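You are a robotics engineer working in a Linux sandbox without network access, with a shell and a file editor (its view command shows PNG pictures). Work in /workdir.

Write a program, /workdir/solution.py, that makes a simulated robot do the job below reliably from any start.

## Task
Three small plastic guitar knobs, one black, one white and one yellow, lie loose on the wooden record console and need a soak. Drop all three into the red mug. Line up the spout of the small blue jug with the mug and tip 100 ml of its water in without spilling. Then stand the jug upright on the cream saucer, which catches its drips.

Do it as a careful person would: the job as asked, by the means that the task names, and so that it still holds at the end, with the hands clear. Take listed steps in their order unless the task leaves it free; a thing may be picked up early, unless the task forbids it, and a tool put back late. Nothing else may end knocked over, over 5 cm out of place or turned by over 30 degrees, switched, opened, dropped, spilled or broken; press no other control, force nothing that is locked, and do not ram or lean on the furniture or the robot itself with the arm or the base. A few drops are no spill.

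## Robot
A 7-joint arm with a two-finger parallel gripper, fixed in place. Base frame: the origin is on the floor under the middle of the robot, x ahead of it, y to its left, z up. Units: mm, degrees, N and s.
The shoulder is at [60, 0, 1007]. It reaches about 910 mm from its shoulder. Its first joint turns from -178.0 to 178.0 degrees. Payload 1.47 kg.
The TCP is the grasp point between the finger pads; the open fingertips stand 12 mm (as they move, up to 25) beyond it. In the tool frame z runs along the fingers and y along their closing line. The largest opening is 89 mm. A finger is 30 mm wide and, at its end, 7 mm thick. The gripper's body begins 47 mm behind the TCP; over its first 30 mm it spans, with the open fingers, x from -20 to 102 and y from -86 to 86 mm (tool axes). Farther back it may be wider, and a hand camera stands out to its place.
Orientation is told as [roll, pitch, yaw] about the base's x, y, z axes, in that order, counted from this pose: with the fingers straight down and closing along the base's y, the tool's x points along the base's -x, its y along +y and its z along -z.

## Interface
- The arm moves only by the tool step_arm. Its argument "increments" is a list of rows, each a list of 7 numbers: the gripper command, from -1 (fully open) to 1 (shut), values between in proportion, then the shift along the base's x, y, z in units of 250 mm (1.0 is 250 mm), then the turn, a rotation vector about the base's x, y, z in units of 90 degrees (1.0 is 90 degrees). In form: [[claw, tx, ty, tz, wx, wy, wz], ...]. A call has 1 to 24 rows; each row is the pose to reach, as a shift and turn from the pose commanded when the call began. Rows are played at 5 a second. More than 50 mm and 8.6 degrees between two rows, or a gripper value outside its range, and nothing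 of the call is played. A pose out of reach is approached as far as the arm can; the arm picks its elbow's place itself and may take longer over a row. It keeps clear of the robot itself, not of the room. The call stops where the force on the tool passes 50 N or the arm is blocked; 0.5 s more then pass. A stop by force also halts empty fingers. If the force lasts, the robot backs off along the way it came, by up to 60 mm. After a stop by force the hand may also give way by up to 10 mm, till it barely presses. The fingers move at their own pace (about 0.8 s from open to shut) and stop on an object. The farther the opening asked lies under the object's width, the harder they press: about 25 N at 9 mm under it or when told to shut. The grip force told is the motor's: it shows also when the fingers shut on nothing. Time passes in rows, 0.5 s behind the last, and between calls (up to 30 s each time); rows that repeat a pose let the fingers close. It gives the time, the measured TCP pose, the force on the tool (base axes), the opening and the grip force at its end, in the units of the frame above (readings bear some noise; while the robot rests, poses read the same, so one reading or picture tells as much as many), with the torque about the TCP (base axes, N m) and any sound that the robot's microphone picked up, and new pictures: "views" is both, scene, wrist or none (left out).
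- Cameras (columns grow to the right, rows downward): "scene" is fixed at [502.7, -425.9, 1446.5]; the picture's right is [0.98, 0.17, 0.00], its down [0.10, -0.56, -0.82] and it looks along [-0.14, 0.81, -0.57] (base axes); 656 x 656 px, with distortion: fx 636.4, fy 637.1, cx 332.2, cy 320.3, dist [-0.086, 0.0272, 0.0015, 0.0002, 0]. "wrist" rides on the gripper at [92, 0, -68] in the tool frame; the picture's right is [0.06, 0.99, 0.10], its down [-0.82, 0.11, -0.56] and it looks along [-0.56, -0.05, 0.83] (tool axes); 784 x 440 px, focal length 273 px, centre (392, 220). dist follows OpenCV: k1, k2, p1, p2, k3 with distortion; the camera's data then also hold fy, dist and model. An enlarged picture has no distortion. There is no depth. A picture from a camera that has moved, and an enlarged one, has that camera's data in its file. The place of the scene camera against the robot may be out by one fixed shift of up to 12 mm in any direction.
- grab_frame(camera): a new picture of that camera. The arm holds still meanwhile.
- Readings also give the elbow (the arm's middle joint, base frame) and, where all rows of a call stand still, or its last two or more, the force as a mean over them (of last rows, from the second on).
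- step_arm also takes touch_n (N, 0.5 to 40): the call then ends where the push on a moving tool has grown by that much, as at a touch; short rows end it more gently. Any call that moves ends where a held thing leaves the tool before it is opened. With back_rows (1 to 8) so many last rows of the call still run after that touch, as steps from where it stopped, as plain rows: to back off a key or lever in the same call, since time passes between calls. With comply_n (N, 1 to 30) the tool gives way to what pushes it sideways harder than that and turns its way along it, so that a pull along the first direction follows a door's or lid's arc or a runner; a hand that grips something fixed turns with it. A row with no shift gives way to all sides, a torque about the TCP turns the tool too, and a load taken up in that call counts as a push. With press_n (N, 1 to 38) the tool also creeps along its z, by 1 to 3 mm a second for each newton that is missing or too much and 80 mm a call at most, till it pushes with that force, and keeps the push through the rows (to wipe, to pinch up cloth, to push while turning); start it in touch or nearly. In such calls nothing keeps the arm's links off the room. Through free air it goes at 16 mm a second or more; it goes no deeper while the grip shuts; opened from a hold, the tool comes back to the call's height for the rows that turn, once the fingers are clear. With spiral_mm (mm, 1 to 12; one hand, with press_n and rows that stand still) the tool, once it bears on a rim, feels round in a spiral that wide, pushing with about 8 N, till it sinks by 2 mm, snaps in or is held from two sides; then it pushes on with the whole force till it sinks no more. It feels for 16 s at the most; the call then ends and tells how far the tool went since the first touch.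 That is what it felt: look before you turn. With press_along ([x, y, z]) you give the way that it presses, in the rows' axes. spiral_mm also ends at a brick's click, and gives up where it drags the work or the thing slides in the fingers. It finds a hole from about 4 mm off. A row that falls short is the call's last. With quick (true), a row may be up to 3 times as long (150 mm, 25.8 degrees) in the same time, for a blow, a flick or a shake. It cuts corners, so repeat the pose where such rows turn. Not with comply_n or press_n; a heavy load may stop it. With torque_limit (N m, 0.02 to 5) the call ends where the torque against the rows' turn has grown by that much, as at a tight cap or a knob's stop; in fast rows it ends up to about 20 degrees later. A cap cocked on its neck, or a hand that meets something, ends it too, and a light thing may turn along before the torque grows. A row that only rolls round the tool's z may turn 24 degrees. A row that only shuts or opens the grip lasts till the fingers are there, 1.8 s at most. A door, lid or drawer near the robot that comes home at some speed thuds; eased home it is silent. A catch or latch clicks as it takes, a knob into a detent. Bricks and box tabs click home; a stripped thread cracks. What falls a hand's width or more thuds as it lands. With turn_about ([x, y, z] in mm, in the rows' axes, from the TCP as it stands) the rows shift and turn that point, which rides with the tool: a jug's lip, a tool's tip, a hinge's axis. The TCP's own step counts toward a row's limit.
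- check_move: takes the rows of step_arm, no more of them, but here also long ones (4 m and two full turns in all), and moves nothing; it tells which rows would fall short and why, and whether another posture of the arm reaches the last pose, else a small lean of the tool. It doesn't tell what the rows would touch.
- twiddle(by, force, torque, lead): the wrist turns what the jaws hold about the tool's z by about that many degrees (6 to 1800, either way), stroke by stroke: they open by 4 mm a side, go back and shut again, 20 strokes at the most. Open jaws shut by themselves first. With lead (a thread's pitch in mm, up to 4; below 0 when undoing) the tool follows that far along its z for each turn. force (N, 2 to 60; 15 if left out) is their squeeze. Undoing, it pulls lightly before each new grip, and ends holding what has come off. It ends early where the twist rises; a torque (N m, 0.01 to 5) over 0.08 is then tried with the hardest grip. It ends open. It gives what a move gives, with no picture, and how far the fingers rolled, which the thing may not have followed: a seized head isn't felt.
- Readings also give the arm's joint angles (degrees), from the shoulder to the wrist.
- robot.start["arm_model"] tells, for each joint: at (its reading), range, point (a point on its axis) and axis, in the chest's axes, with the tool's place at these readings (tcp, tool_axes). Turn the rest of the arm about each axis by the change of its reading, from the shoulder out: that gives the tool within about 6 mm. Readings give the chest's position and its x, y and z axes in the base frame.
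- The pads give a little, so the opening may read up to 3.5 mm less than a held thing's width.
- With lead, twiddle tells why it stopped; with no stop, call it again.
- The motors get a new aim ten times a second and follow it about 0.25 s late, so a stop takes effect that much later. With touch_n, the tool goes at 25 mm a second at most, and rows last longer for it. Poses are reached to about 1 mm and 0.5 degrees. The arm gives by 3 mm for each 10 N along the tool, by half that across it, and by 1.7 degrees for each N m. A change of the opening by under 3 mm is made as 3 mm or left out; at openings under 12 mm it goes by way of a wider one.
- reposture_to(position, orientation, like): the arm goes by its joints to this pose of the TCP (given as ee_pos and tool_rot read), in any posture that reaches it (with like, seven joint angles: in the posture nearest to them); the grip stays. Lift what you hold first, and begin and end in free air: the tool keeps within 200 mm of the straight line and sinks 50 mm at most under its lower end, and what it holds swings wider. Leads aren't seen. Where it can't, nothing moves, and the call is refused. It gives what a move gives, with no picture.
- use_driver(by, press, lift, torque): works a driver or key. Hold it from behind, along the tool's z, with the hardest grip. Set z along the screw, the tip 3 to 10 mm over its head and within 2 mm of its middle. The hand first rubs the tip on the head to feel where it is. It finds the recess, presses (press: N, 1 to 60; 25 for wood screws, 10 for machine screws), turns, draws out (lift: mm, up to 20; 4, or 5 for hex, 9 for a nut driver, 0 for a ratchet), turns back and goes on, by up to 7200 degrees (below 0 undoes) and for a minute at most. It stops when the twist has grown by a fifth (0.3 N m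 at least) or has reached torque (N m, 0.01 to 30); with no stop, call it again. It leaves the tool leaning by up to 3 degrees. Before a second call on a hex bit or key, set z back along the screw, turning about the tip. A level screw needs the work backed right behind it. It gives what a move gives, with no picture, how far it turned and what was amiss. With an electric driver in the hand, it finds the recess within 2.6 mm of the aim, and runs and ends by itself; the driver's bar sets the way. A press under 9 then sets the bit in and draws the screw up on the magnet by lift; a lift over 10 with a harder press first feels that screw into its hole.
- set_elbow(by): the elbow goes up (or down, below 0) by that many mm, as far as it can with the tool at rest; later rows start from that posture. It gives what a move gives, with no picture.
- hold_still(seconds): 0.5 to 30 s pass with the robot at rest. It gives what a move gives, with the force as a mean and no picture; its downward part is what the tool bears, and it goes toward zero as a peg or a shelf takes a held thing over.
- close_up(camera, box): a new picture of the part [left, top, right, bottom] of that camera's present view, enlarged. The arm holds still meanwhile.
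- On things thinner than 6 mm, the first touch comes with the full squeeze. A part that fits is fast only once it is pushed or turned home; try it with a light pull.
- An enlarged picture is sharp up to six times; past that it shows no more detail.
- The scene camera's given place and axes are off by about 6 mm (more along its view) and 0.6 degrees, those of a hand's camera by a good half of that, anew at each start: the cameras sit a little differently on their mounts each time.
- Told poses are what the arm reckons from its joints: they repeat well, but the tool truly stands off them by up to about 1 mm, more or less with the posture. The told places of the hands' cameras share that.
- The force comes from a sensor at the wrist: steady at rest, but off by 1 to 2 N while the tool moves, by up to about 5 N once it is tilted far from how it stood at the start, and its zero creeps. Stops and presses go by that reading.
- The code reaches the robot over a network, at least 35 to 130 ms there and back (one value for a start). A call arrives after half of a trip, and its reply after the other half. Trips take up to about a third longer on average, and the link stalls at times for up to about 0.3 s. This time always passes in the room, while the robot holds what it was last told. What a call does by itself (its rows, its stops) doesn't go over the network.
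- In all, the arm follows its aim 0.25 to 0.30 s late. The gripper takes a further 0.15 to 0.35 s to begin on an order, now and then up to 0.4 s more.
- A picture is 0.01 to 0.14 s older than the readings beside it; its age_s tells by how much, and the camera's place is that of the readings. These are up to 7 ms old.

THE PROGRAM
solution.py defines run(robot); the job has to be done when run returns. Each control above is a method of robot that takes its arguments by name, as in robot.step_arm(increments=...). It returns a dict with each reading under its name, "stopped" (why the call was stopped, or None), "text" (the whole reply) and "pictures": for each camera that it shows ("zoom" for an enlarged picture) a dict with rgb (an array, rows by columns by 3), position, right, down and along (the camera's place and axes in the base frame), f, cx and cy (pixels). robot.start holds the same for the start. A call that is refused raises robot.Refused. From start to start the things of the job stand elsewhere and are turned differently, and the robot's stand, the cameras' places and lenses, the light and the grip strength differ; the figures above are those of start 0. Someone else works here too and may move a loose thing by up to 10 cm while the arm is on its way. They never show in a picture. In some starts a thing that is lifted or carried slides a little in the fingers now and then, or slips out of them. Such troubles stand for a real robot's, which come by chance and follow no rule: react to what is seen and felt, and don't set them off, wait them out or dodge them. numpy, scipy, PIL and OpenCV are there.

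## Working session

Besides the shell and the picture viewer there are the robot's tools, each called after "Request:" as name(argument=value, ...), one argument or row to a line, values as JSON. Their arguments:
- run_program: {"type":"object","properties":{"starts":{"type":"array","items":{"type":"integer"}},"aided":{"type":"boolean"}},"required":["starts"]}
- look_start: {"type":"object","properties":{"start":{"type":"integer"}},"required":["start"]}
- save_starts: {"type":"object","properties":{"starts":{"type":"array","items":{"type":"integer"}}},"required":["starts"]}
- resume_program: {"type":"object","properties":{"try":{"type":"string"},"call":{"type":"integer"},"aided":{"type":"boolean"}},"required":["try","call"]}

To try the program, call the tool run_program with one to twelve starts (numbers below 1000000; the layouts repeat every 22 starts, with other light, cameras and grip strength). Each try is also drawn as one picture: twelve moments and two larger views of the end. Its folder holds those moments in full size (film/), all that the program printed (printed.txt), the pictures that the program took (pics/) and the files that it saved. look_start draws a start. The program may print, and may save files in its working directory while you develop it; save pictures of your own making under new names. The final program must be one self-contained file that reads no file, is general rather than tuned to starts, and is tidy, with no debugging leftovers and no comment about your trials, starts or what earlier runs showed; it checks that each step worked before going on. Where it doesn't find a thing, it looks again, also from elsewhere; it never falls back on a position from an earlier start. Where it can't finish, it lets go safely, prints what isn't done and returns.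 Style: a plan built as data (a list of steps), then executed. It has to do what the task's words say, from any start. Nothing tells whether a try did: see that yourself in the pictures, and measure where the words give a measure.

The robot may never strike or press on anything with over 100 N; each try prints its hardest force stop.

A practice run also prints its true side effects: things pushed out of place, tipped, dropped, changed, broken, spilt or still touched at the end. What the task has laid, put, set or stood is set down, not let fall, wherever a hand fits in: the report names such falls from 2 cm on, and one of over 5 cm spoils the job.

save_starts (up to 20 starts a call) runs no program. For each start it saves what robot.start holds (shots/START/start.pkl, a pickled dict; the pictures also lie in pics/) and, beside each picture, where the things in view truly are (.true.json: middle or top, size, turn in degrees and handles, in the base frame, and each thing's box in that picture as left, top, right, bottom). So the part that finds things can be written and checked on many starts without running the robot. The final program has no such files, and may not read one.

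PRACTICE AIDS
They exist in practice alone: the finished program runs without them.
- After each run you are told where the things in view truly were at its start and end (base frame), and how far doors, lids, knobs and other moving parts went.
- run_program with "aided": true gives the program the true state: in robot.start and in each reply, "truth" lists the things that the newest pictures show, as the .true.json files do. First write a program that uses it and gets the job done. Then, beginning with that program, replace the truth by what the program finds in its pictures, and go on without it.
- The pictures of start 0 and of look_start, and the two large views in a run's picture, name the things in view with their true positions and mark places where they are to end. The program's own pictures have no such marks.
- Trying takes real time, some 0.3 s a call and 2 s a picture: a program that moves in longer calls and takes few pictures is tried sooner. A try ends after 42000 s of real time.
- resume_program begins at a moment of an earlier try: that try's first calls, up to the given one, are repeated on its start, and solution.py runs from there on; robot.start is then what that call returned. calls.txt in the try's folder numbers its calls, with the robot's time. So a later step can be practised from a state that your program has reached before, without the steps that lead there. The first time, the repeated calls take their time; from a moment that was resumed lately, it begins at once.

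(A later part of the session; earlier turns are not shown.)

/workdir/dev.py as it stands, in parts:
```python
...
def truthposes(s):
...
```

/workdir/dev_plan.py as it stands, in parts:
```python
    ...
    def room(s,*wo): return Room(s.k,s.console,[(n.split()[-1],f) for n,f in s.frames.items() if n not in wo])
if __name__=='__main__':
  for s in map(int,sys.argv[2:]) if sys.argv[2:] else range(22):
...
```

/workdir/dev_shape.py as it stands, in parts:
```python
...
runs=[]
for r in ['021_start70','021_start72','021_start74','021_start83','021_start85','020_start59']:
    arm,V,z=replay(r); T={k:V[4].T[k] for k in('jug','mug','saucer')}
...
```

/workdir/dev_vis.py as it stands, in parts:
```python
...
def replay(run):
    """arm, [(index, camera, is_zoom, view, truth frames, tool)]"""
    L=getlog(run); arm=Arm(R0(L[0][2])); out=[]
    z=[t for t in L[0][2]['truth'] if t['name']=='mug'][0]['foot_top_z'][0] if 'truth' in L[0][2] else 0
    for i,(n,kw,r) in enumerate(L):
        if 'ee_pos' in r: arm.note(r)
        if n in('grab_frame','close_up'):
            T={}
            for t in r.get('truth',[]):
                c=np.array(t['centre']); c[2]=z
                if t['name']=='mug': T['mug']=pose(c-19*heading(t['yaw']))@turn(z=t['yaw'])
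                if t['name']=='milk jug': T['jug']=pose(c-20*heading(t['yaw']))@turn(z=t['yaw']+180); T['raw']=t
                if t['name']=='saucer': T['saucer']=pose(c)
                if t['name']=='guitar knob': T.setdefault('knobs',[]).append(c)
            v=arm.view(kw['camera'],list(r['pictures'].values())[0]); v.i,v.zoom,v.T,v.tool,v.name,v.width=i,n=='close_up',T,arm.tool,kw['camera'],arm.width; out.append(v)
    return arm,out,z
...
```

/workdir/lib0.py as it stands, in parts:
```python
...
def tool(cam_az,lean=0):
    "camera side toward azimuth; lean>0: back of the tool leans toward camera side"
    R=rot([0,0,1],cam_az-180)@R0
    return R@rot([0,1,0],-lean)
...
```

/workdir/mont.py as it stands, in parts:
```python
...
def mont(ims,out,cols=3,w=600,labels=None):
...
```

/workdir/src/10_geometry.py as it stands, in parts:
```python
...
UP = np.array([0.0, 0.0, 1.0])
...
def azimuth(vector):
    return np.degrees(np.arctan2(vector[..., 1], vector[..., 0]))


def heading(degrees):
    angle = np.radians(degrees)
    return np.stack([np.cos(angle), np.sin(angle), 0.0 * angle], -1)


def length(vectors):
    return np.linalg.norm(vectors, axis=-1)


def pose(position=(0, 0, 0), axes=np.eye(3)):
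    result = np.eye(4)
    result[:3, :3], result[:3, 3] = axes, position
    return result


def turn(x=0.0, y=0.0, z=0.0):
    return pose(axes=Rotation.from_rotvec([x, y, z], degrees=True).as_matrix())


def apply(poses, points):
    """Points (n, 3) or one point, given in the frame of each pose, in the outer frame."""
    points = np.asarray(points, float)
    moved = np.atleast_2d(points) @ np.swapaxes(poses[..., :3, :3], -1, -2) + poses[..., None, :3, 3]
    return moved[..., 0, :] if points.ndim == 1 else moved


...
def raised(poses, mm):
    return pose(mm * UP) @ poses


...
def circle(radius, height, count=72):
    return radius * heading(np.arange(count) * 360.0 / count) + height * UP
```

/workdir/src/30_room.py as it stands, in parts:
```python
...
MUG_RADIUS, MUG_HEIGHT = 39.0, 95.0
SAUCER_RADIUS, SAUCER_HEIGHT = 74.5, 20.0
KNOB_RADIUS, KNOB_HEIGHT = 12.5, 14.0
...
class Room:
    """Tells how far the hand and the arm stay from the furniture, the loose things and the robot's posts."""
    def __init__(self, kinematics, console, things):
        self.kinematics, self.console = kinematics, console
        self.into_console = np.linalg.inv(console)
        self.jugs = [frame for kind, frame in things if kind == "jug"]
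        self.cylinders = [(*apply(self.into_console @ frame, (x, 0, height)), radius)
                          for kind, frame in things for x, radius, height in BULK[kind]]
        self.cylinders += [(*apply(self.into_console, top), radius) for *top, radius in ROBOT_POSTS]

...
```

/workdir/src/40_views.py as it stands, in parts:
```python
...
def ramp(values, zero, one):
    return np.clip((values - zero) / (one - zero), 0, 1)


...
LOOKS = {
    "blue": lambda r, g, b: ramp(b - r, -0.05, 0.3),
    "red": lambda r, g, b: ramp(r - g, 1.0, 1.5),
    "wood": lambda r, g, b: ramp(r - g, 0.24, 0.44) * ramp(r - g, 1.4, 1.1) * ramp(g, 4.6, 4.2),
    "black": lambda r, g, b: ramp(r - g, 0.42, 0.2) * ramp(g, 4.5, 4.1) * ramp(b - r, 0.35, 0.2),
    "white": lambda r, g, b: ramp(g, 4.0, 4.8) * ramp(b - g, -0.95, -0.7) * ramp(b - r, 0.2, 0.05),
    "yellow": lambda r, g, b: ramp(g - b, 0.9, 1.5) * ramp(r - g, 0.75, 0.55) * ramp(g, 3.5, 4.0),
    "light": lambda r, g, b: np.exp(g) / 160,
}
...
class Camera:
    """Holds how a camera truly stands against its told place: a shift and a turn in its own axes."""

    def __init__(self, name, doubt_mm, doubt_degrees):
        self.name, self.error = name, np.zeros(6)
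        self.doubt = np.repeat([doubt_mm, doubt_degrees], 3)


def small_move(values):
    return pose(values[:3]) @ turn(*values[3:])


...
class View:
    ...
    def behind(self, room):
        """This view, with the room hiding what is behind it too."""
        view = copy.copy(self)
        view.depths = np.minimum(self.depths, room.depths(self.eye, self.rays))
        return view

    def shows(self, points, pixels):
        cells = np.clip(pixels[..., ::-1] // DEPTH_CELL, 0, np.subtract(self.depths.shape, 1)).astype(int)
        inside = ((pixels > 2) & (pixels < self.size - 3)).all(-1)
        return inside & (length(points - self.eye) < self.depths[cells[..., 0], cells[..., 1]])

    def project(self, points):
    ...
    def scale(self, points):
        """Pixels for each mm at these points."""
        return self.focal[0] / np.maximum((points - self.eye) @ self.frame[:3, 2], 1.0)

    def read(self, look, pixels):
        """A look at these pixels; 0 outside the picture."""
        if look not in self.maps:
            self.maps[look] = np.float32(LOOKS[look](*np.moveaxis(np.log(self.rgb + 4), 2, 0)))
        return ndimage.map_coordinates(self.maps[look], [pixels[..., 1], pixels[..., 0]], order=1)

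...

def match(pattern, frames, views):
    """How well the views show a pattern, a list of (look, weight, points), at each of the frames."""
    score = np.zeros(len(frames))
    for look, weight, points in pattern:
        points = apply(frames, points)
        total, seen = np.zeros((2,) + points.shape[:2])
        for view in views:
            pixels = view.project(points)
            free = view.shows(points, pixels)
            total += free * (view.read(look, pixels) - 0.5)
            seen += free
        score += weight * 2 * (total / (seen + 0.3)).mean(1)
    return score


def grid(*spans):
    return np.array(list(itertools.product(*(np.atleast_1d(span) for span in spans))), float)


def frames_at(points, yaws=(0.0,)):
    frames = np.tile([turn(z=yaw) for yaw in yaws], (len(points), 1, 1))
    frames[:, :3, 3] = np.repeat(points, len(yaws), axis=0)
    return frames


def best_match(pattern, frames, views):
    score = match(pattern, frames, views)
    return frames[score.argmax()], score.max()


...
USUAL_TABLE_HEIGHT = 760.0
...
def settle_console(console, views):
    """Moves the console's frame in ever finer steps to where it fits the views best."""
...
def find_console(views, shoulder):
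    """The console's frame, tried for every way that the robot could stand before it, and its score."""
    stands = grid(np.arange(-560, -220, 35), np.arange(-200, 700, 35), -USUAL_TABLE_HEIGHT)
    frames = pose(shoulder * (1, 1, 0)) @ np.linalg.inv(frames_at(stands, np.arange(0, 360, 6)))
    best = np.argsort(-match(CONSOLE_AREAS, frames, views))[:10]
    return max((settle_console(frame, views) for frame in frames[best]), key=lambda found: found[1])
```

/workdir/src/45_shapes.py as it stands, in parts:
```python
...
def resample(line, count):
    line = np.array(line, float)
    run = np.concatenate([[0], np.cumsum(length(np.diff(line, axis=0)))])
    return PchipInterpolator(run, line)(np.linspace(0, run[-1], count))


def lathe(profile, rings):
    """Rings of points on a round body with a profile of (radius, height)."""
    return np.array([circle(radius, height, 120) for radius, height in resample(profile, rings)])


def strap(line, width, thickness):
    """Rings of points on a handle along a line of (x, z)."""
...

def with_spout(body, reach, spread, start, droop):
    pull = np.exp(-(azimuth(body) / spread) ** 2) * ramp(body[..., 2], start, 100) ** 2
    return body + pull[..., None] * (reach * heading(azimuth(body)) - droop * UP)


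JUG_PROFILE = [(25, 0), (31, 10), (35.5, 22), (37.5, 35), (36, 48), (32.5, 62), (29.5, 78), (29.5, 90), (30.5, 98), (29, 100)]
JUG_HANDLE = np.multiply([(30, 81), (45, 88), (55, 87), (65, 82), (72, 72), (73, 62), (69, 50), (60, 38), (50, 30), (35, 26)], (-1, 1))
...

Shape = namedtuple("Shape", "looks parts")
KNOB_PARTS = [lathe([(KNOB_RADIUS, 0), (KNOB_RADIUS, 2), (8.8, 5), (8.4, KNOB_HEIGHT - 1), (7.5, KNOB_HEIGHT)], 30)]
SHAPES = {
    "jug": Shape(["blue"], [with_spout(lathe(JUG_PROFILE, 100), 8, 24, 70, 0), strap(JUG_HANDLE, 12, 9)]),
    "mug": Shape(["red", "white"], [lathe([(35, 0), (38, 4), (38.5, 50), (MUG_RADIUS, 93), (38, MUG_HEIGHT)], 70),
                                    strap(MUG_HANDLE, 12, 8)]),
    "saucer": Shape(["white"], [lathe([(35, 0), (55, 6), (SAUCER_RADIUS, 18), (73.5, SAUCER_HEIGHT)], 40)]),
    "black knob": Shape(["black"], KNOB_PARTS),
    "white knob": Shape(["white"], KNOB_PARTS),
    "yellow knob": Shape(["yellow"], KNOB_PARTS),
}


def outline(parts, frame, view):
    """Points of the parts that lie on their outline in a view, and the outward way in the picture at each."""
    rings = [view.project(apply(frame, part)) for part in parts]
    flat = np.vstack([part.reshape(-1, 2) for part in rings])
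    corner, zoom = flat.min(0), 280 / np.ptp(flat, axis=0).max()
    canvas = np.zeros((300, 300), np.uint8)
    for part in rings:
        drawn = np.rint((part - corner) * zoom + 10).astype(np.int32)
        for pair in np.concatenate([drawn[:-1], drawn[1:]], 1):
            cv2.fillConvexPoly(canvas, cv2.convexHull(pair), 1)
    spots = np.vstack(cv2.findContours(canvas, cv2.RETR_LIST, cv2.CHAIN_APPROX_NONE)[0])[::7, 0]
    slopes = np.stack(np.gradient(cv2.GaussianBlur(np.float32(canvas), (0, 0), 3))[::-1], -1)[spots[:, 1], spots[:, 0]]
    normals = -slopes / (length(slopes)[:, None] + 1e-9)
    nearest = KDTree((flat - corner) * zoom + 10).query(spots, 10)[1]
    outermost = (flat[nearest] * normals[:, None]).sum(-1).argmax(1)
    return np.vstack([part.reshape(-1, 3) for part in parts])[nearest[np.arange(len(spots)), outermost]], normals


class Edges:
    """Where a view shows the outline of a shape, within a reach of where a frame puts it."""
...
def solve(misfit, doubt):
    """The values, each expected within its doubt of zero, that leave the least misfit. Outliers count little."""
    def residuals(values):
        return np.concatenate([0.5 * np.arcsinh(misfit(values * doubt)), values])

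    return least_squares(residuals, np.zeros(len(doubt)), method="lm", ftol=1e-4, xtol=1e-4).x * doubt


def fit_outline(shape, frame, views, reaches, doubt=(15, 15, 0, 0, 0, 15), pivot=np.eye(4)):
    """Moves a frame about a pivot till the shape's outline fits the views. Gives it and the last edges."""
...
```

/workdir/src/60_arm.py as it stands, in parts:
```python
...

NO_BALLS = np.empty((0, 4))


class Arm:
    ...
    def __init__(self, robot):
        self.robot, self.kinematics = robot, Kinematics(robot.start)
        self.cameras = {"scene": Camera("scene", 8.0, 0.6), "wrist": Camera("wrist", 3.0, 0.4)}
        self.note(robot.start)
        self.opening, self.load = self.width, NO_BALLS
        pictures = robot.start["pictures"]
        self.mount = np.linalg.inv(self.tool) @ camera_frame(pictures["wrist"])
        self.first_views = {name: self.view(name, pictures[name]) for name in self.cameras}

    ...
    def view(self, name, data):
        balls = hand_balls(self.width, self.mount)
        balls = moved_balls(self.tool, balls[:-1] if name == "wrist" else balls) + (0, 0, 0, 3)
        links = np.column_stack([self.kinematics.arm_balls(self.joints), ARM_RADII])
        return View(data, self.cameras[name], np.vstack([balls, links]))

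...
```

View /workdir/v/m.jpg

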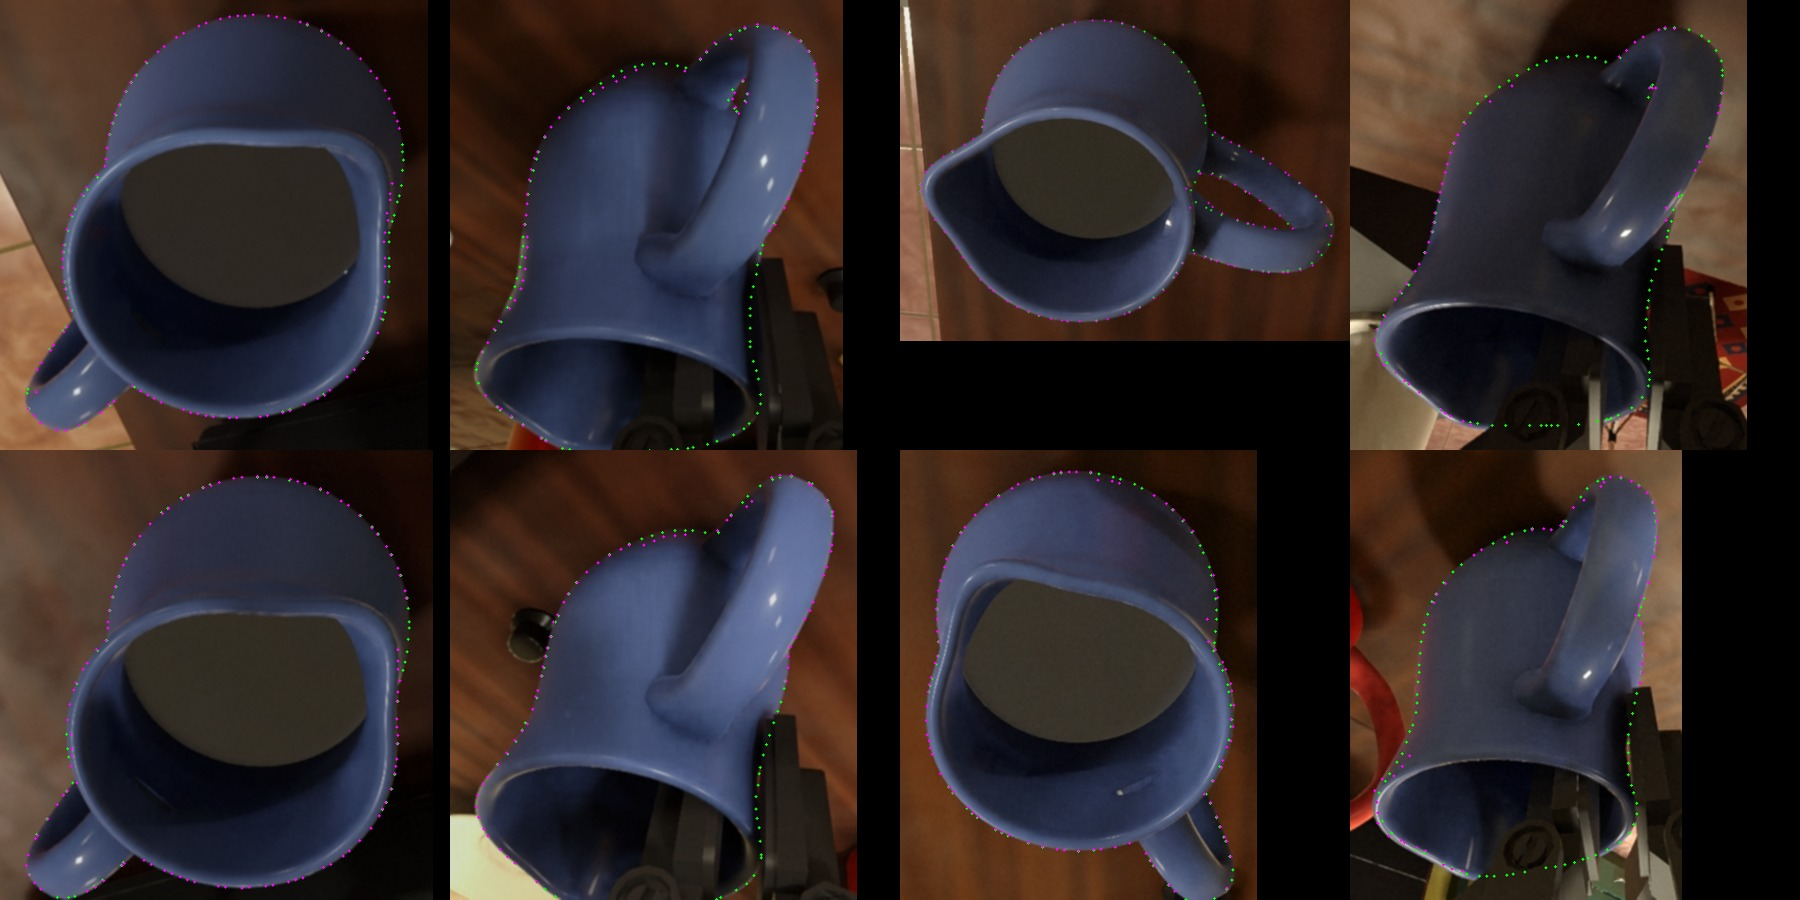

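```bash
cd /workdir && python3 - <<'E'
p='src/45_shapes.py'; s=open(p).read()
a=s.index("JUG_PROFILE ="); b=s.index("Shape = namedtuple")
s=s[:a]+'''JUG_PROFILE = [(26.5, 0), (30.6, 10), (34.4, 21), (37.3, 35), (35.8, 48), (32.6, 62), (29.8, 76), (29.3, 88),
               (30.7, 96), (30.9, 98.7), (29.6, 100)]
JUG_HANDLE = [(-29.8, 81.3), (-45.2, 87.3), (-54.6, 85.7), (-63.6, 80.5), (-69.8, 71.1), (-71.1, 62.3),
              (-66.9, 51.1), (-58.4, 39.5), (-49.4, 31.4), (-35.3, 24.9)]
MUG_PROFILE = [(34.7, 0), (38, 4), (MUG_RADIUS, 50), (MUG_RADIUS, 94), (38.6, MUG_HEIGHT)]
MUG_HANDLE = [(37.5, 76), (50, 81.5), (61.5, 77), (69, 66), (71.3, 52), (65.5, 38.5), (57, 27.5), (47.5, 20), (37, 19)]
SAUCER_PROFILE = [(35, 0), (55, 6), (73.8, 16.5), (SAUCER_RADIUS, 18.5), (73.8, SAUCER_HEIGHT)]
KNOB_PROFILE = [(KNOB_RADIUS, 0), (KNOB_RADIUS, 2), (8.8, 5), (8.4, KNOB_HEIGHT - 1), (7.5, KNOB_HEIGHT)]

'''+s[b:]
a=s.index("KNOB_PARTS ="); b=s.index("def outline")
s=s[:a]+'''SHAPES = {
    "mug": Shape(["red", "white"], [lathe(MUG_PROFILE, 70), strap(MUG_HANDLE, 14.3, 9)]),
    "jug": Shape(["bluish"], [with_spout(lathe(JUG_PROFILE, 100)), strap(JUG_HANDLE, 12.9, 8.7)]),
    "saucer": Shape(["white"], [lathe(SAUCER_PROFILE, 40)]),
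    **{f"{colour} knob": Shape([colour], [lathe(KNOB_PROFILE, 30)]) for colour in ("black", "white", "yellow")},
}


'''+s[b:]
a=s.index("def with_spout"); b=s.index("JUG_PROFILE =")
s=s[:a]+'''def with_spout(body):
    pull = np.exp(-(azimuth(body) / 19.6) ** 2) * ramp(body[..., 2], 62, 100) ** 2
    return body + pull[..., None] * (8.6 * heading(azimuth(body)) - 0.4 * UP)


'''+s[b:]
open(p,'w').write(s)
p='src/40_views.py'; s=open(p).read()
s=s.replace('''    "red": lambda''','''    "bluish": lambda r, g, b: ramp(b - r, -0.5, 0.5),
    "red": lambda''').replace('''    def __init__(self, name, doubt_mm, doubt_degrees):
        self.name, self.error = name, np.zeros(6)
        self.doubt = np.repeat([doubt_mm, doubt_degrees], 3)''','''    def __init__(self, name, doubt):
        self.name, self.doubt, self.error = name, doubt, np.zeros(6)''')
open(p,'w').write(s)
p='src/60_arm.py'; s=open(p).read()
s=s.replace('''{"scene": Camera("scene", 8.0, 0.6), "wrist": Camera("wrist", 3.0, 0.4)}''','''{name: Camera(name, doubt) for name, doubt in CAMERA_DOUBTS.items()}''').replace("NO_BALLS = np.empty((0, 4))\n",'NO_BALLS = np.empty((0, 4))\nCAMERA_DOUBTS = {"scene": (8, 8, 10, 0.6, 0.6, 0.6), "wrist": (2.5, 2.5, 4.5, 0.3, 0.3, 0.3)}\n')
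open(p,'w').write(s)
E
sed -i 's/SAUCER_HEIGHT = 74.5/SAUCER_HEIGHT = 74.8/' src/30_room.py; sed -i 's/c-20\*heading/c-18.5*heading/; s/c-19\*heading/c-18*heading/' dev_vis.py dev.py tail_truth.py
cat > t.py <<'E'
from dev_vis import *
for r in ['021_start70','021_start72','021_start74','021_start83','021_start85','020_start59']:
    arm,V,z=replay(r); H=[v for v in V if v.zoom and v.width<14]
    arm.cameras['wrist'].error=np.array({'70':[0.5,-2,4.1,-0.3,0.3,0.4],'72':[2.7,0.1,-3.5,0,-.3,0],'74':[-1.8,-3.1,4.4,.2,.3,.2],'83':[-1.2,2.3,-7.2,.2,.1,-.1],'85':[-.6,-2.2,.9,.1,.2,-.3],'59':[3.9,.1,-5.5,-.1,-.2,.1]}[r[-2:]])
    g0=np.linalg.inv(V[4].T['jug'])@H[0].tool; piv=turn(z=122*np.sign(g0[1,3]))@pose((0,0,86)); print(r,end=' ')
    g=g0
    for v in H:
        f,e=fit_outline(SHAPES['jug'],v.tool@np.linalg.inv(g),[v],(10,6,3,1.5),doubt=(1.5,2,4,6,1.5,5),pivot=piv); g=np.linalg.inv(f)@v.tool
        d=np.linalg.inv(piv)@g0@np.linalg.inv(g)@piv
        print(f"{np.degrees(np.arccos(f[2,2])):.1f}/{v.T['raw']['tilt']}",Rotation.from_matrix(d[:3,:3]).as_rotvec(degrees=True),f'{e[0].share:.2f}',end=' | ')
    print()
E
python3 t.py
```

```text
021_start70 0.6/1 [-0.6  0.3  4.1] 0.68 | 0.5/1 [-0.2  0.4  4. ] 0.68 | 37.4/37 [-0.1  0.5  4.3] 0.62 | 59.5/59 [-0.1  0.3  4.2] 0.56 | 61.7/61 [-0.   0.4  4.3] 0.57 | 61.8/61 [-0.2  0.3  4.1] 0.60 | 37.7/37 [-0.1  0.6  4.3] 0.62 | 
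021_start72 0.2/1 [ 0.1 -0.2  2.6] 0.64 | 0.4/1 [-0.1  0.1  2.4] 0.62 | 37.4/37 [0.1 0.4 2.6] 0.59 | 59.0/59 [-0.2  0.6  2.4] 0.53 | 104.3/104 [-0.3  0.3  2.4] 0.30 | 104.4/104 [-0.3  0.1  2.4] 0.34 | 37.4/37 [-0.4  0.6  2.5] 0.62 | 
021_start74 0.8/1 [-0.1  0.8  4.2] 0.62 | 1.2/1 [0.6 0.6 4.5] 0.66 | 38.6/38 [0.6 0.4 4.5] 0.60 | 60.2/60 [0.4 0.6 4.4] 0.56 | 77.7/77 [0.6 0.4 4.4] 0.47 | 77.7/77 [0.7 0.4 4.5] 0.49 | 38.2/38 [0.4 0.8 4.4] 0.60 | 
021_start83 0.1/1 [0.1 0.1 4.4] 0.57 | 0.6/1 [-0.1  0.1  4.2] 0.67 | 37.2/37 [0.1 0.3 4.3] 0.66 | 59.3/59 [-0.   0.1  4.3] 0.56 | 80.2/80 [-0.1  0.4  4.1] 0.43 | 80.0/80 [-0.3  0.6  4. ] 0.43 | 37.3/37 [0.  0.3 4.3] 0.65 | 
021_start85 0.7/1 [0.2 0.6 6. ] 0.57 | 0.3/1 [0.  0.  6.1] 0.63 | 34.8/34 [-3.5  0.3  6.4] 0.59 | 56.9/56 [-3.4  0.4  6.5] 0.49 | 82.9/82 [-3.5  0.3  6.6] 0.41 | 82.8/82 [-3.7  0.3  6.4] 0.40 | 34.5/34 [-3.7  0.6  6.3] 0.58 | 
020_start59 0.2/0 [ 0.2 -0.   3.6] 0.73 | 0.4/1 [0.3 0.  3.8] 0.75 | 32.9/33 [-6.6 -0.2  8.1] 0.75 | 54.5/54 [-6.6 -0.1  8.3] 0.69 | 70.4/70 [-6.7  0.1  8.1] 0.72 | 70.3/70 [-6.8  0.1  8. ] 0.73 | 32.8/32 [-6.7 -0.1  8. ] 0.74 | 
```

```bash
cd /workdir && cat > t.py <<'E'
from dev_vis import *
LOOKS['br']=lambda r,g,b:(b-r)-0.5*g
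ims=[]
def wscore(v,f,R,hs):
    eye=apply(np.linalg.inv(f),v.eye); ring=circle(R,0,120); P=ring[None]+hs[:,None,None]*UP
    vis=np.ones(P.shape[:2],bool)
    for z,r in ((100,26.5),(87,25.3),(75,26.3)):
        t=(z-P[...,2:])/(eye[2]-P[...,2:]); vis&=length((P+t*(eye-P))[...,:2])<r
    a=v.read('br',v.project(apply(f,(P*(1+.35/R,1+.35/R,1)).reshape(-1,3)))); b=v.read('br',v.project(apply(f,(P*(1-.35/R,1-.35/R,1)).reshape(-1,3))))
    return (np.clip(a-b,-.3,.3).reshape(vis.shape)*vis).sum(1)/(vis.sum(1)+8)
for r in ['021_start70','021_start72','021_start74','021_start83','021_start85','020_start59']:
    arm,V,z=replay(r); H=[v for v in V if v.zoom and v.width>14 and v.name=='wrist']
    arm.cameras['wrist'].error=np.array({'70':[0.5,-2,4.1,-0.3,0.3,0.4],'72':[2.7,0.1,-3.5,0,-.3,0],'74':[-1.8,-3.1,4.4,.2,.3,.2],'83':[-1.2,2.3,-7.2,.2,.1,-.1],'85':[-.6,-2.2,.9,.1,.2,-.3],'59':[3.9,.1,-5.5,-.1,-.2,.1]}[r[-2:]])
    print(r,end=' ')
    for v in H:
        f,e=fit_outline(SHAPES['jug'],v.T['jug'],[v],(8,3,1.5),doubt=(9,9,2,0,0,9)); hs=np.arange(2,75,.2); Rs=np.arange(24,36,.25)
        S=np.array([wscore(v,f,R,hs) for R in Rs]); i,j=np.unravel_index(S.argmax(),S.shape)
        print(f'dz{f[2,3]-z:.1f} R{Rs[i]} h{hs[j]:.1f} s{S.max():.2f} (h28 {hs[S[16].argmax()]:.1f})',end=' | ')
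        im=v.rgb.astype(np.uint8)[:,:,::-1].copy()
        for q in v.project(apply(f,circle(Rs[i],hs[j],60))): cv2.circle(im,tuple(np.rint(q).astype(int).tolist()),1,(0,255,0),-1)
        if v is H[2] or v is H[3]: ims.append(im[:,150:630])
    print()
mont.mont(ims,'v/m.jpg',4,400,['']*12)
E
python3 t.py
```

```text
021_start70 dz0.6 R30.5 h56.6 s0.26 (h28 61.4) | dz1.0 R29.5 h59.4 s0.26 (h28 63.4) | dz0.4 R33.25 h43.6 s0.25 (h28 53.2) | dz0.6 R34.0 h42.4 s0.25 (h28 57.2) | 
021_start72 dz1.4 R30.0 h56.6 s0.26 (h28 60.0) | dz1.1 R29.5 h59.0 s0.26 (h28 62.8) | dz0.9 R34.75 h27.2 s0.11 (h28 41.4) | dz0.9 R24.0 h15.2 s0.07 (h28 69.6) | 
021_start74 dz2.0 R30.25 h54.6 s0.26 (h28 58.4) | dz2.0 R30.25 h56.0 s0.26 (h28 61.6) | dz1.6 R29.75 h27.2 s0.25 (h28 30.8) | dz1.8 R30.5 h26.2 s0.26 (h28 33.6) | 
021_start83 dz1.2 R30.75 h53.4 s0.26 (h28 58.4) | dz1.1 R30.0 h56.8 s0.26 (h28 62.2) | dz0.9 R29.0 h24.4 s0.25 (h28 26.6) | dz1.2 R30.0 h23.0 s0.27 (h28 30.6) | 
021_start85 dz1.0 R30.75 h53.4 s0.26 (h28 58.0) | dz1.0 R30.0 h56.6 s0.26 (h28 61.6) | dz1.0 R28.25 h23.2 s0.25 (h28 23.8) | dz0.8 R28.75 h24.6 s0.27 (h28 27.0) | 
020_start59 dz1.4 R31.25 h52.4 s0.26 (h28 58.2) | dz1.2 R30.25 h55.6 s0.26 (h28 61.2) | dz1.4 R31.75 h35.4 s0.26 (h28 42.4) | dz1.4 R32.0 h36.4 s0.26 (h28 47.4) | 
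```

View /workdir/v/m.jpg

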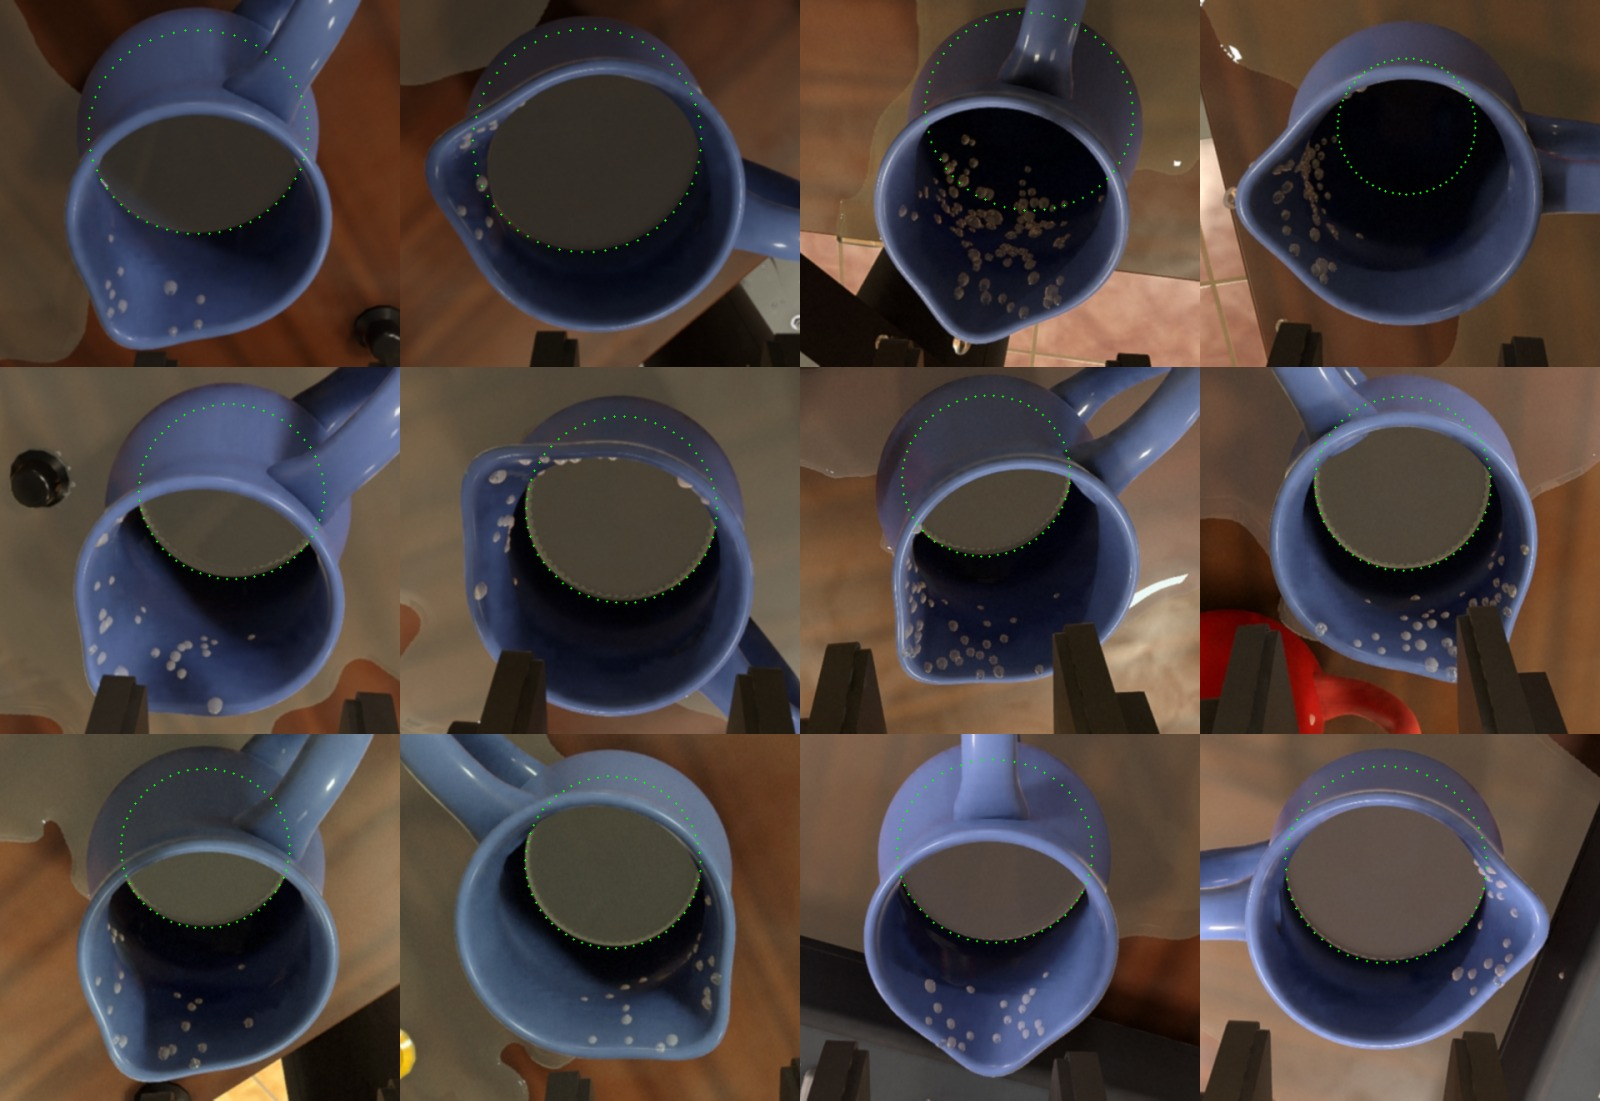

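```bash
cd /workdir && cat > src/48_water.py <<'E'


# ---------------------------------------------------------------- the water in the jug

JUG_INSIDE = resample([(21, 6), (25.5, 13), (29.6, 23), (33.3, 36), (33.3, 43), (30.6, 55), (29, 62), (26.7, 76),
                       (26.3, 88), (27.7, 100)], 500)
JUG_VOLUMES = np.cumsum(np.pi * JUG_INSIDE[:, 0] ** 2 * np.gradient(JUG_INSIDE[:, 1])) / 1000


def water_seen(view, jug):
    """The volume in an upright jug, from the level at which the grey water meets the blue wall, or None."""
    rings = np.array([circle(radius, height, 120) for radius, height in JUG_INSIDE])
    eye = apply(np.linalg.inv(jug), view.eye)
    shown = np.ones(rings.shape[:2], bool)
    for radius, height in JUG_INSIDE[-1:-140:-45]:
        passing = rings + (height - rings[..., 2:]) / (eye[2] - rings[..., 2:]) * (eye - rings)
        shown &= (length(passing[..., :2]) < radius - 1) & (rings[..., 2] < height)
    placed = apply(jug, rings)
    shown &= view.shows(placed, view.project(placed))
    inner, outer = (view.read("water", view.project(apply(jug, rings * (k, k, 1)))) for k in (0.988, 1.012))
    score = ((inner - outer) * shown).sum(1) / (shown.sum(1) + 10)
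    return JUG_VOLUMES[score.argmax()] if score.max() > 0.15 else None
E
sed -i 's/    "light": lambda r, g, b: np.exp(g) \/ 160,/    "water": lambda r, g, b: r - b + 0.2 * g,/' src/40_views.py
cat > t.py <<'E'
from dev_vis import *
D={'70':(61.7,46),'72':(104.4,142),'74':(77.7,99),'83':(80.1,104),'85':(82.8,108),'59':(70.3,71)}
for r in ['021_start70','020_start59','021_start74','021_start83','021_start85','021_start72']:
    arm,V,z=replay(r); H=[v for v in V if v.zoom and v.width>14 and v.name=='wrist']
    arm.cameras['wrist'].error=np.array({'70':[0.5,-2,4.1,-0.3,0.3,0.4],'72':[2.7,0.1,-3.5,0,-.3,0],'74':[-1.8,-3.1,4.4,.2,.3,.2],'83':[-1.2,2.3,-7.2,.2,.1,-.1],'85':[-.6,-2.2,.9,.1,.2,-.3],'59':[3.9,.1,-5.5,-.1,-.2,.1]}[r[-2:]])
    W=[]
    for v in H:
        f,e=fit_outline(SHAPES['jug'],v.T['jug'],[v],(8,3,1.5),doubt=(9,9,2,0,0,9)); W.append(water_seen(v,f) or 0)
    W=np.array(W); th,ml=D[r[-2:]]
    print(r,th,ml,W,'diff',W[:2]-W[2:],'left',W[:2]-ml,np.interp(W[0],JUG_VOLUMES,JUG_INSIDE[:,1]).round(1))
# geometric capacity
g=grid(np.arange(-34,34,1.),np.arange(-34,34,1.),np.arange(6.5,100,1.)); g=g[length(g[:,:2])<np.interp(g[:,2],JUG_INSIDE[:,1],JUG_INSIDE[:,0])]
for lip in (27.7,31,36):
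  print(lip,[ (t,round((g@turn(y=t)[2,:3]<np.array([lip,0,100])@turn(y=t)[2,:3]).sum()/1000)) for t in (40,45,50,55,61.7,70.3,74,77.7,80.1,82.8,86,90)])
E
python3 t.py
```

```text
021_start70 61.7 46 [147.4 150.7 103.7 103.7] diff [43.7 46.9] left [101.4 104.7] 57.1
020_start59 70.3 71 [129.9 132.2  66.   67.3] diff [63.8 64.9] left [58.9 61.2] 51.2
021_start74 77.7 99 [133.4 137.4  43.4  45. ] diff [90.  92.4] left [34.4 38.4] 52.3
021_start83 80.1 104 [129.9 136.3  36.1  38.6] diff [93.8 97.7] left [25.9 32.3] 51.2
021_start85 82.8 108 [131.1 135.1  32.6  35.1] diff [ 98.5 100.1] left [23.1 27.1] 51.6
021_start72 104.4 142 [141.4 144.7  66.    0. ] diff [ 75.4 144.7] left [-0.6  2.7] 55.0
27.7 [(40, 194), (45, 180), (50, 165), (55, 145), (61.7, 115), (70.3, 72), (74, 55), (77.7, 39), (80.1, 30), (82.8, 21), (86, 12), (90, 4)]
31 [(40, 187), (45, 172), (50, 154), (55, 133), (61.7, 100), (70.3, 58), (74, 42), (77.7, 28), (80.1, 20), (82.8, 12), (86, 5), (90, 1)]
36 [(40, 176), (45, 159), (50, 138), (55, 115), (61.7, 80), (70.3, 40), (74, 26), (77.7, 14), (80.1, 8), (82.8, 3), (86, 0), (90, 0)]
```

```bash
cd /workdir && python3 - <<'E'
p='src/48_water.py'; s=open(p).read()
s=s.replace('''JUG_VOLUMES = np.cumsum(np.pi * JUG_INSIDE[:, 0] ** 2 * np.gradient(JUG_INSIDE[:, 1])) / 1000
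''','''JUG_VOLUMES = np.interp(JUG_INSIDE[:, 1], [8, 23, 27, 35, 45, 51.2, 57.1, 70, 100], [0, 25, 37, 65, 103, 129.5, 148.5, 186, 260])
# What the jug keeps at a tilt, once the flow has ended.
KEPT_VOLUMES = [4, 19, 26, 34, 59, 102, 154, 187]
KEPT_TILTS = [92, 84, 80.5, 77.7, 70.3, 61.7, 50, 40]


def tilt_that_keeps(volume):
    return np.interp(volume, KEPT_VOLUMES, KEPT_TILTS)
''')
open(p,'w').write(s)
p='src/40_views.py'; s=open(p).read()
a=s.index("def match("); b=s.index("def grid(")
s=s[:a]+'''# Points that should have a look (or lack it, with a weight under 0), and a test of which ones count from an eye.
Patch = namedtuple("Patch", "look weight points counts", defaults=[None])


def match(patches, frames, views):
    """How well the views show the patches at each of the frames. What no view shows scores 0."""
    score = np.zeros(len(frames))
    for patch in patches:
        points = apply(frames, patch.points)
        total, seen = np.zeros((2,) + points.shape[:2])
        for view in views:
            pixels = view.project(points)
            shown = view.shows(points, pixels)
            if patch.counts:
                shown &= patch.counts(patch.points, apply(np.linalg.inv(frames), [view.eye]) - patch.points)
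            total += shown * (view.read(patch.look, pixels) - 0.5)
            seen += shown
        score += patch.weight * 2 * (total / (seen + 0.3)).mean(1)
    return score


'''+s[b:]
s=s.replace("def best_match(pattern,","def best_match(patches,").replace("match(pattern, frames","match(patches, frames")
import re
s=re.sub(r'\n    \("(wood|black|red|blue|white)", ',r'\n    Patch("\1", ',s)
open(p,'w').write(s)
E
cat > src/50_scene.py <<'E'


# ---------------------------------------------------------------- keeping track of the things

def facing(points, sights):
    return (sights * heading(azimuth(points))).sum(-1) / length(sights)


def outer_wall(points, sights):
    return facing(points, sights) > 0.15


def inner_wall(points, sights):
    return facing(points, sights) < -0.08


def beside_body(points, sights):
    passing = [points + (height - points[:, 2:]) / sights[..., 2:] * sights for height in range(0, 101, 20)]
    return length(np.array(passing)[..., :2]).min(0) > MUG_RADIUS + 2


def rings(*sizes, count=16):
    return np.vstack([circle(radius, height, count) for radius, height in sizes])


KNOBS = ("black knob", "white knob", "yellow knob")
# The first patch of each thing is its own colour.
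PATCHES = {
    "mug": [Patch("red", 2.5, rings((37, 14), (37, 80)), outer_wall), Patch("white", 1.5, rings((33, 89)), inner_wall)],
    "jug": [Patch("blue", 2.5, rings((33, 26), (28, 85)), outer_wall), Patch("blue", 1.5, rings((26, 93)), inner_wall)],
    "saucer": [Patch("white", 1.0, rings((66, 15), (35, 7))), Patch("white", -1.0, rings((87, 12)))],
    **{name: [Patch(name.split()[0], 1.0, rings((4, 12), (8, 4), count=6)), Patch("wood", 0.5, rings((22, 4), count=10)),
              Patch(name.split()[0], -0.5, rings((22, 4), count=10))] for name in KNOBS},
}
HANDLES = {name: [Patch(look, 1.0, np.insert(resample(line, 24), 1, 0.0, axis=1), beside_body)]
           for name, look, line in (("mug", "red", MUG_HANDLE), ("jug", "blue", JUG_HANDLE))}
SEARCHED_TOP = grid(np.arange(-66, 466, 6), np.arange(-60, 560, 6), 0)
THING_FOUND, THING_ABSENT = 0.7, -0.3


def locate(name, views, places, last=None):
    """A thing's frame and how well the views show it there. A frame that they speak against is None."""
    frames = frames_at(places, [0.0 if last is None else azimuth(last[:3, 0])])
    frame, score = best_match(PATCHES[name], frames, views)
    if last is not None:
        stayed = match(PATCHES[name], last[None], views)[0]
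        if score < max(THING_FOUND, stayed + 0.2) and match(PATCHES[name][:1], last[None], views)[0] > THING_ABSENT:
            frame, score = last, THING_FOUND
    if score < THING_FOUND:
        return None, []
    shape = SHAPES[name]
    reaches = (6, 3) if name in KNOBS else (12, 5)
    fitted, edges = fit_outline(shape._replace(parts=shape.parts[:1]), frame, views, reaches, (8, 8, 0, 0, 0, 0))
    if name in HANDLES:
        turned = fitted @ frames_at([(0, 0, 0)], np.arange(0, 360, 3))
        scores = match(HANDLES[name], turned, views)
        fitted = turned[scores.argmax() if scores.max() > scores[0] + 0.1 else 0]
        fitted, edges = fit_outline(shape, fitted, views, (5, 2.5), (5, 5, 0, 0, 0, 5))
    edges = [each for each in edges if each.share > 0.3]
    return (fitted, edges) if edges else (last if frame is last else None, [])


class Scene:
    """Knows where the console and the loose things are."""

    def __init__(self, kinematics, console):
        self.kinematics, self.console = kinematics, console
        self.watched, self.frames, self.in_sight = list(SHAPES), {}, set()

    def room(self, *without):
        things = [(name.split()[-1], frame) for name, frame in self.frames.items() if name not in without]
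        return Room(self.kinematics, self.console, things)

    def update(self, views, names=None):
        """Finds the things anew. One that is hidden keeps its frame; one that is gone loses it."""
        self.in_sight = set()
        for name in names or self.watched:
            clear = [view.behind(self.room(name)) for view in views]
            frame, edges = locate(name, clear, apply(self.console, SEARCHED_TOP), self.frames.pop(name, None))
            if frame is not None:
                self.frames[name] = frame
            if edges:
                self.in_sight.add(name)

    def lift(self, mm):
        self.console = raised(self.console, mm)
        self.frames = {name: raised(frame, mm) for name, frame in self.frames.items()}

    def calibrate(self, views):
        """Finds the cameras' errors and the console's height: those with which all views agree on the big things."""
        self.update([view for view in views if view.camera.name == "wrist"], ("mug", "jug", "saucer"))
        pairs = [(name, view.behind(self.room(name))) for name in self.frames for view in views]
        around = grid(np.arange(-36, 37, 4), np.arange(-36, 37, 4), 0)
        self.adjust([(name, edges) for name, view in pairs
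                     for edges in locate(name, [view], self.frames[name][:3, 3] + around, self.frames[name])[1]])
        for reach in (4, 2.5):
            self.adjust([(name, Edges(SHAPES[name], self.frames[name], view, reach)) for name, view in pairs])
        self.console = settle_console(self.console, views)[0]

    def adjust(self, sightings):
        cameras = list({edges.view.camera.name: edges.view.camera for _, edges in sightings}.values())
        height = self.console[2, 3] - USUAL_TABLE_HEIGHT

        def frames_for(values):
            moves = values[1:].reshape(-1, 6)
            for camera, move in zip(cameras, moves):
                camera.error = move
            return {name: frame @ small_move(move) for (name, frame), move in zip(self.frames.items(), moves[len(cameras):])}

        def misfit(values):
            frames = frames_for(values)
            return np.concatenate([edges.misfit(raised(frames[name], values[0] - height)) for name, edges in sightings])

        if sightings:
            doubts = [[10.0]] + [camera.doubt for camera in cameras] + [(20, 20, 0, 0, 0, 20)] * len(self.frames)
            values = solve(misfit, np.concatenate(doubts))
            self.frames = frames_for(values)
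            self.lift(values[0] - height)
E
cat > dev_survey.py <<'E'
from dev_vis import *
def report(sc,T):
    o=[]
    for n in SHAPES:
        if n not in sc.frames: o.append(n[0]+' --' if n in sc.watched else ''); continue
        f=sc.frames[n]; m='' if n in sc.in_sight else '?'
        if n in KNOBS: o.append(f"{n[0]}{m} {min([length((f[:3,3]-c)[:2]) for c in T.get('knobs',[])],default=-1):.1f}")
        elif n in T: e=err(f,T[n]); o.append(f"{n[0]}{m} {length(e[:2]):.1f}"+(f"/{e[3]:.0f}" if n!='saucer' else ''))
        else: o.append(n[0]+m)
    return ' | '.join(o)
if __name__=='__main__':
  for r in sys.argv[1:]:
    r=r.split('/')[-1]; arm,V,z=replay(r); t=time.time(); T={}
    for v in V[:5]: T.update({k:(x if k!='knobs' else x+T.get(k,[])) for k,x in v.T.items()})
    con,s=find_console(list(arm.first_views.values()),arm.kinematics.shoulder); sc=Scene(arm.kinematics,con)
    vs=V[:3]+[V[4]]; sc.calibrate(vs); sc.update(vs); ct=truthposes(int(r.split('start')[1])%22)[1]; ct[2,3]=z
    print(r,round(s,1),err(sc.console,ct),arm.cameras['wrist'].error[:3],report(sc,T),round(time.time()-t,1))
E
R=($(ls -d runs/016* runs/021* runs/011*)); (python3 dev_survey.py ${R[@]:0:8} > /tmp/a 2>&1 & python3 dev_survey.py ${R[@]:8} > /tmp/b 2>&1; wait; cat /tmp/a /tmp/b)
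```

```text
011_start29 3.3 [-2.2 -3.3  1.2  0.4] [-0.2  2.9  0.8] m 1.2/-0 | j 1.7/-1 | s 1.7 | b 0.9 | w 1.3 | y 1.5 5.3
011_start3 2.6 [-0.6  0.2  1.4  0.5] [-0.8  0.3 -0.5] m 1.3/-0 | j 1.3/0 | s 1.7 | b 1.3 | w 1.6 | y 1.2 5.2
016_start44 3.8 [-0.7  1.4  1.9  0.7] [ 3.8 -0.9 -5.3] m 1.0/-1 | j 0.9/-0 | s 0.1 | b 0.5 | w 0.9 | y 1.2 5.2
016_start48 3.4 [1.  4.4 2.3 0.1] [0.4 2.7 6. ] m 0.8/-0 | j 0.8/-0 | s 1.0 | b 120.1 | w 1.0 | y 1.2 5.7
016_start50 3.8 [-1.   5.4  1.3  0.8] [ 3.1 -0.8  6.6] m 0.4/-1 | j 0.8/0 | s 0.3 | b 0.8 | w 0.8 | y 0.5 4.5
016_start51 2.8 [-3.9  0.2  2.3  0.8] [ 6.4  1.9 -5.2] m 0.4/0 | j 0.2/-0 | s 0.5 | b 0.6 | w 1.0 | y 0.9 4.4
016_start52 2.9 [-0.9 -2.7  0.2 -0.5] [1.3 2.1 2.3] m 1.0/-1 | j 1.5/-0 | s 1.1 | b 3.0 | w 1.9 | y 1.9 5.4
016_start59 3.9 [-1.5  3.2  1.1  0.8] [ 3.7 -0.1 -5.7] m 0.7/-0 | j 0.4/1 | s 0.7 | b 0.2 | w 0.9 | y 0.4 5.2
016_start61 3.0 [-4.5 -8.8  0.3  2.8] [ 3.2  2.6 -2.1] m 0.5/1 | j 0.8/1 | s 1.0 | b 0.2 | w 0.8 | y 1.1 4.5
016_start63 3.3 [-6.6  3.2 -0.  -0.1] [1.1 4.2 6. ] m 0.6/-0 | j 1.6/-0 | s 0.7 | b 283.4 | w 1.7 | y 1.2 5.3
021_start70 3.1 [2.3 1.  2.6 0.1] [ 0.6 -0.5  3. ] m 0.6/-0 | j 1.1/-0 | s 0.5 | b 2.6 | w 1.0 | y 1.4 5.5
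021_start72 3.6 [-0.7  1.4  1.5  0.4] [ 2.5  0.  -3.5] m 1.1/-0 | j 1.1/0 | s 2.1 | b 2.0 | w 2.4 | y 0.9 5.3
021_start74 3.1 [-0.4  3.2  2.9  0.9] [-1.  -2.7  4.2] m 1.0/-1 | j 0.2/-0 | s 1.4 | b 2.8 | w 2.1 | y 1.4 4.6
021_start83 3.0 [ 0.  -5.1  1.  -0.4] [-0.6  2.  -6.8] m 0.5/-0 | j 0.8/0 | s 0.5 | b 0.5 | w 0.8 | y 1.3 5.1
021_start85 3.3 [-12.    4.9   1.1  -0.5] [ 0.4 -2.1  0.7] m 0.3/-1 | j 0.7/-1 | s 2.3 | b -- | w 0.9 | y 0.7 5.2
```

```bash
cd /workdir
cat > t.py <<'E'
from dev_survey import *
ims=[]
for r in ['016_start48','016_start63','021_start85']:
    arm,V,z=replay(r); T={}
    for v in V[:5]: T.update({k:(x if k!='knobs' else x+T.get(k,[])) for k,x in v.T.items()})
    con,s=find_console(list(arm.first_views.values()),arm.kinematics.shoulder); sc=Scene(arm.kinematics,con)
    vs=V[:3]+[V[4]]; sc.calibrate(vs); sc.update(vs)
    c=[c for c in T['knobs'] if all(length(c-sc.frames[k][:3,3])>10 for k in KNOBS[1:])][0]
    cl=[v.behind(sc.room('black knob')) for v in vs]
    for p in [c]+([sc.frames['black knob'][:3,3]] if 'black knob' in sc.frames else []):
        print(r,apply(np.linalg.inv(sc.console),p),[match([q],pose(p)[None],cl).round(2).item() for q in PATCHES['black knob']])
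        for v in vs:
            u=v.project(p+6*UP); k=int(45*v.scale(p))
            a=cv2.getRectSubPix(v.rgb,(2*k,2*k),tuple(u.tolist()))[:,:,::-1]; v.read('black',u[None]); b=cv2.getRectSubPix(v.maps['black'],(2*k,2*k),tuple(u.tolist()))
            ims.append(np.hstack([255*(a/255)**.6,np.dstack([b*255]*3)]).astype(np.uint8))
mont.mont(ims,'v/m.jpg',4,400)
E
python3 t.py
```

```text
016_start48 [ -2.8 259.3  -2.3] [0.36, 0.0, 0.27]
016_start48 [ 28.4 460.7   0. ] [0.22, 0.08, 0.09]
016_start63 [-55.2 283.7   0. ] [0.22, -0.18, 0.28]
016_start63 [314.5 456.9   0. ] [0.5, 0.1, 0.12]
021_start85 [-51.8 281.7  -1.1] [0.04, -0.17, 0.4]
```

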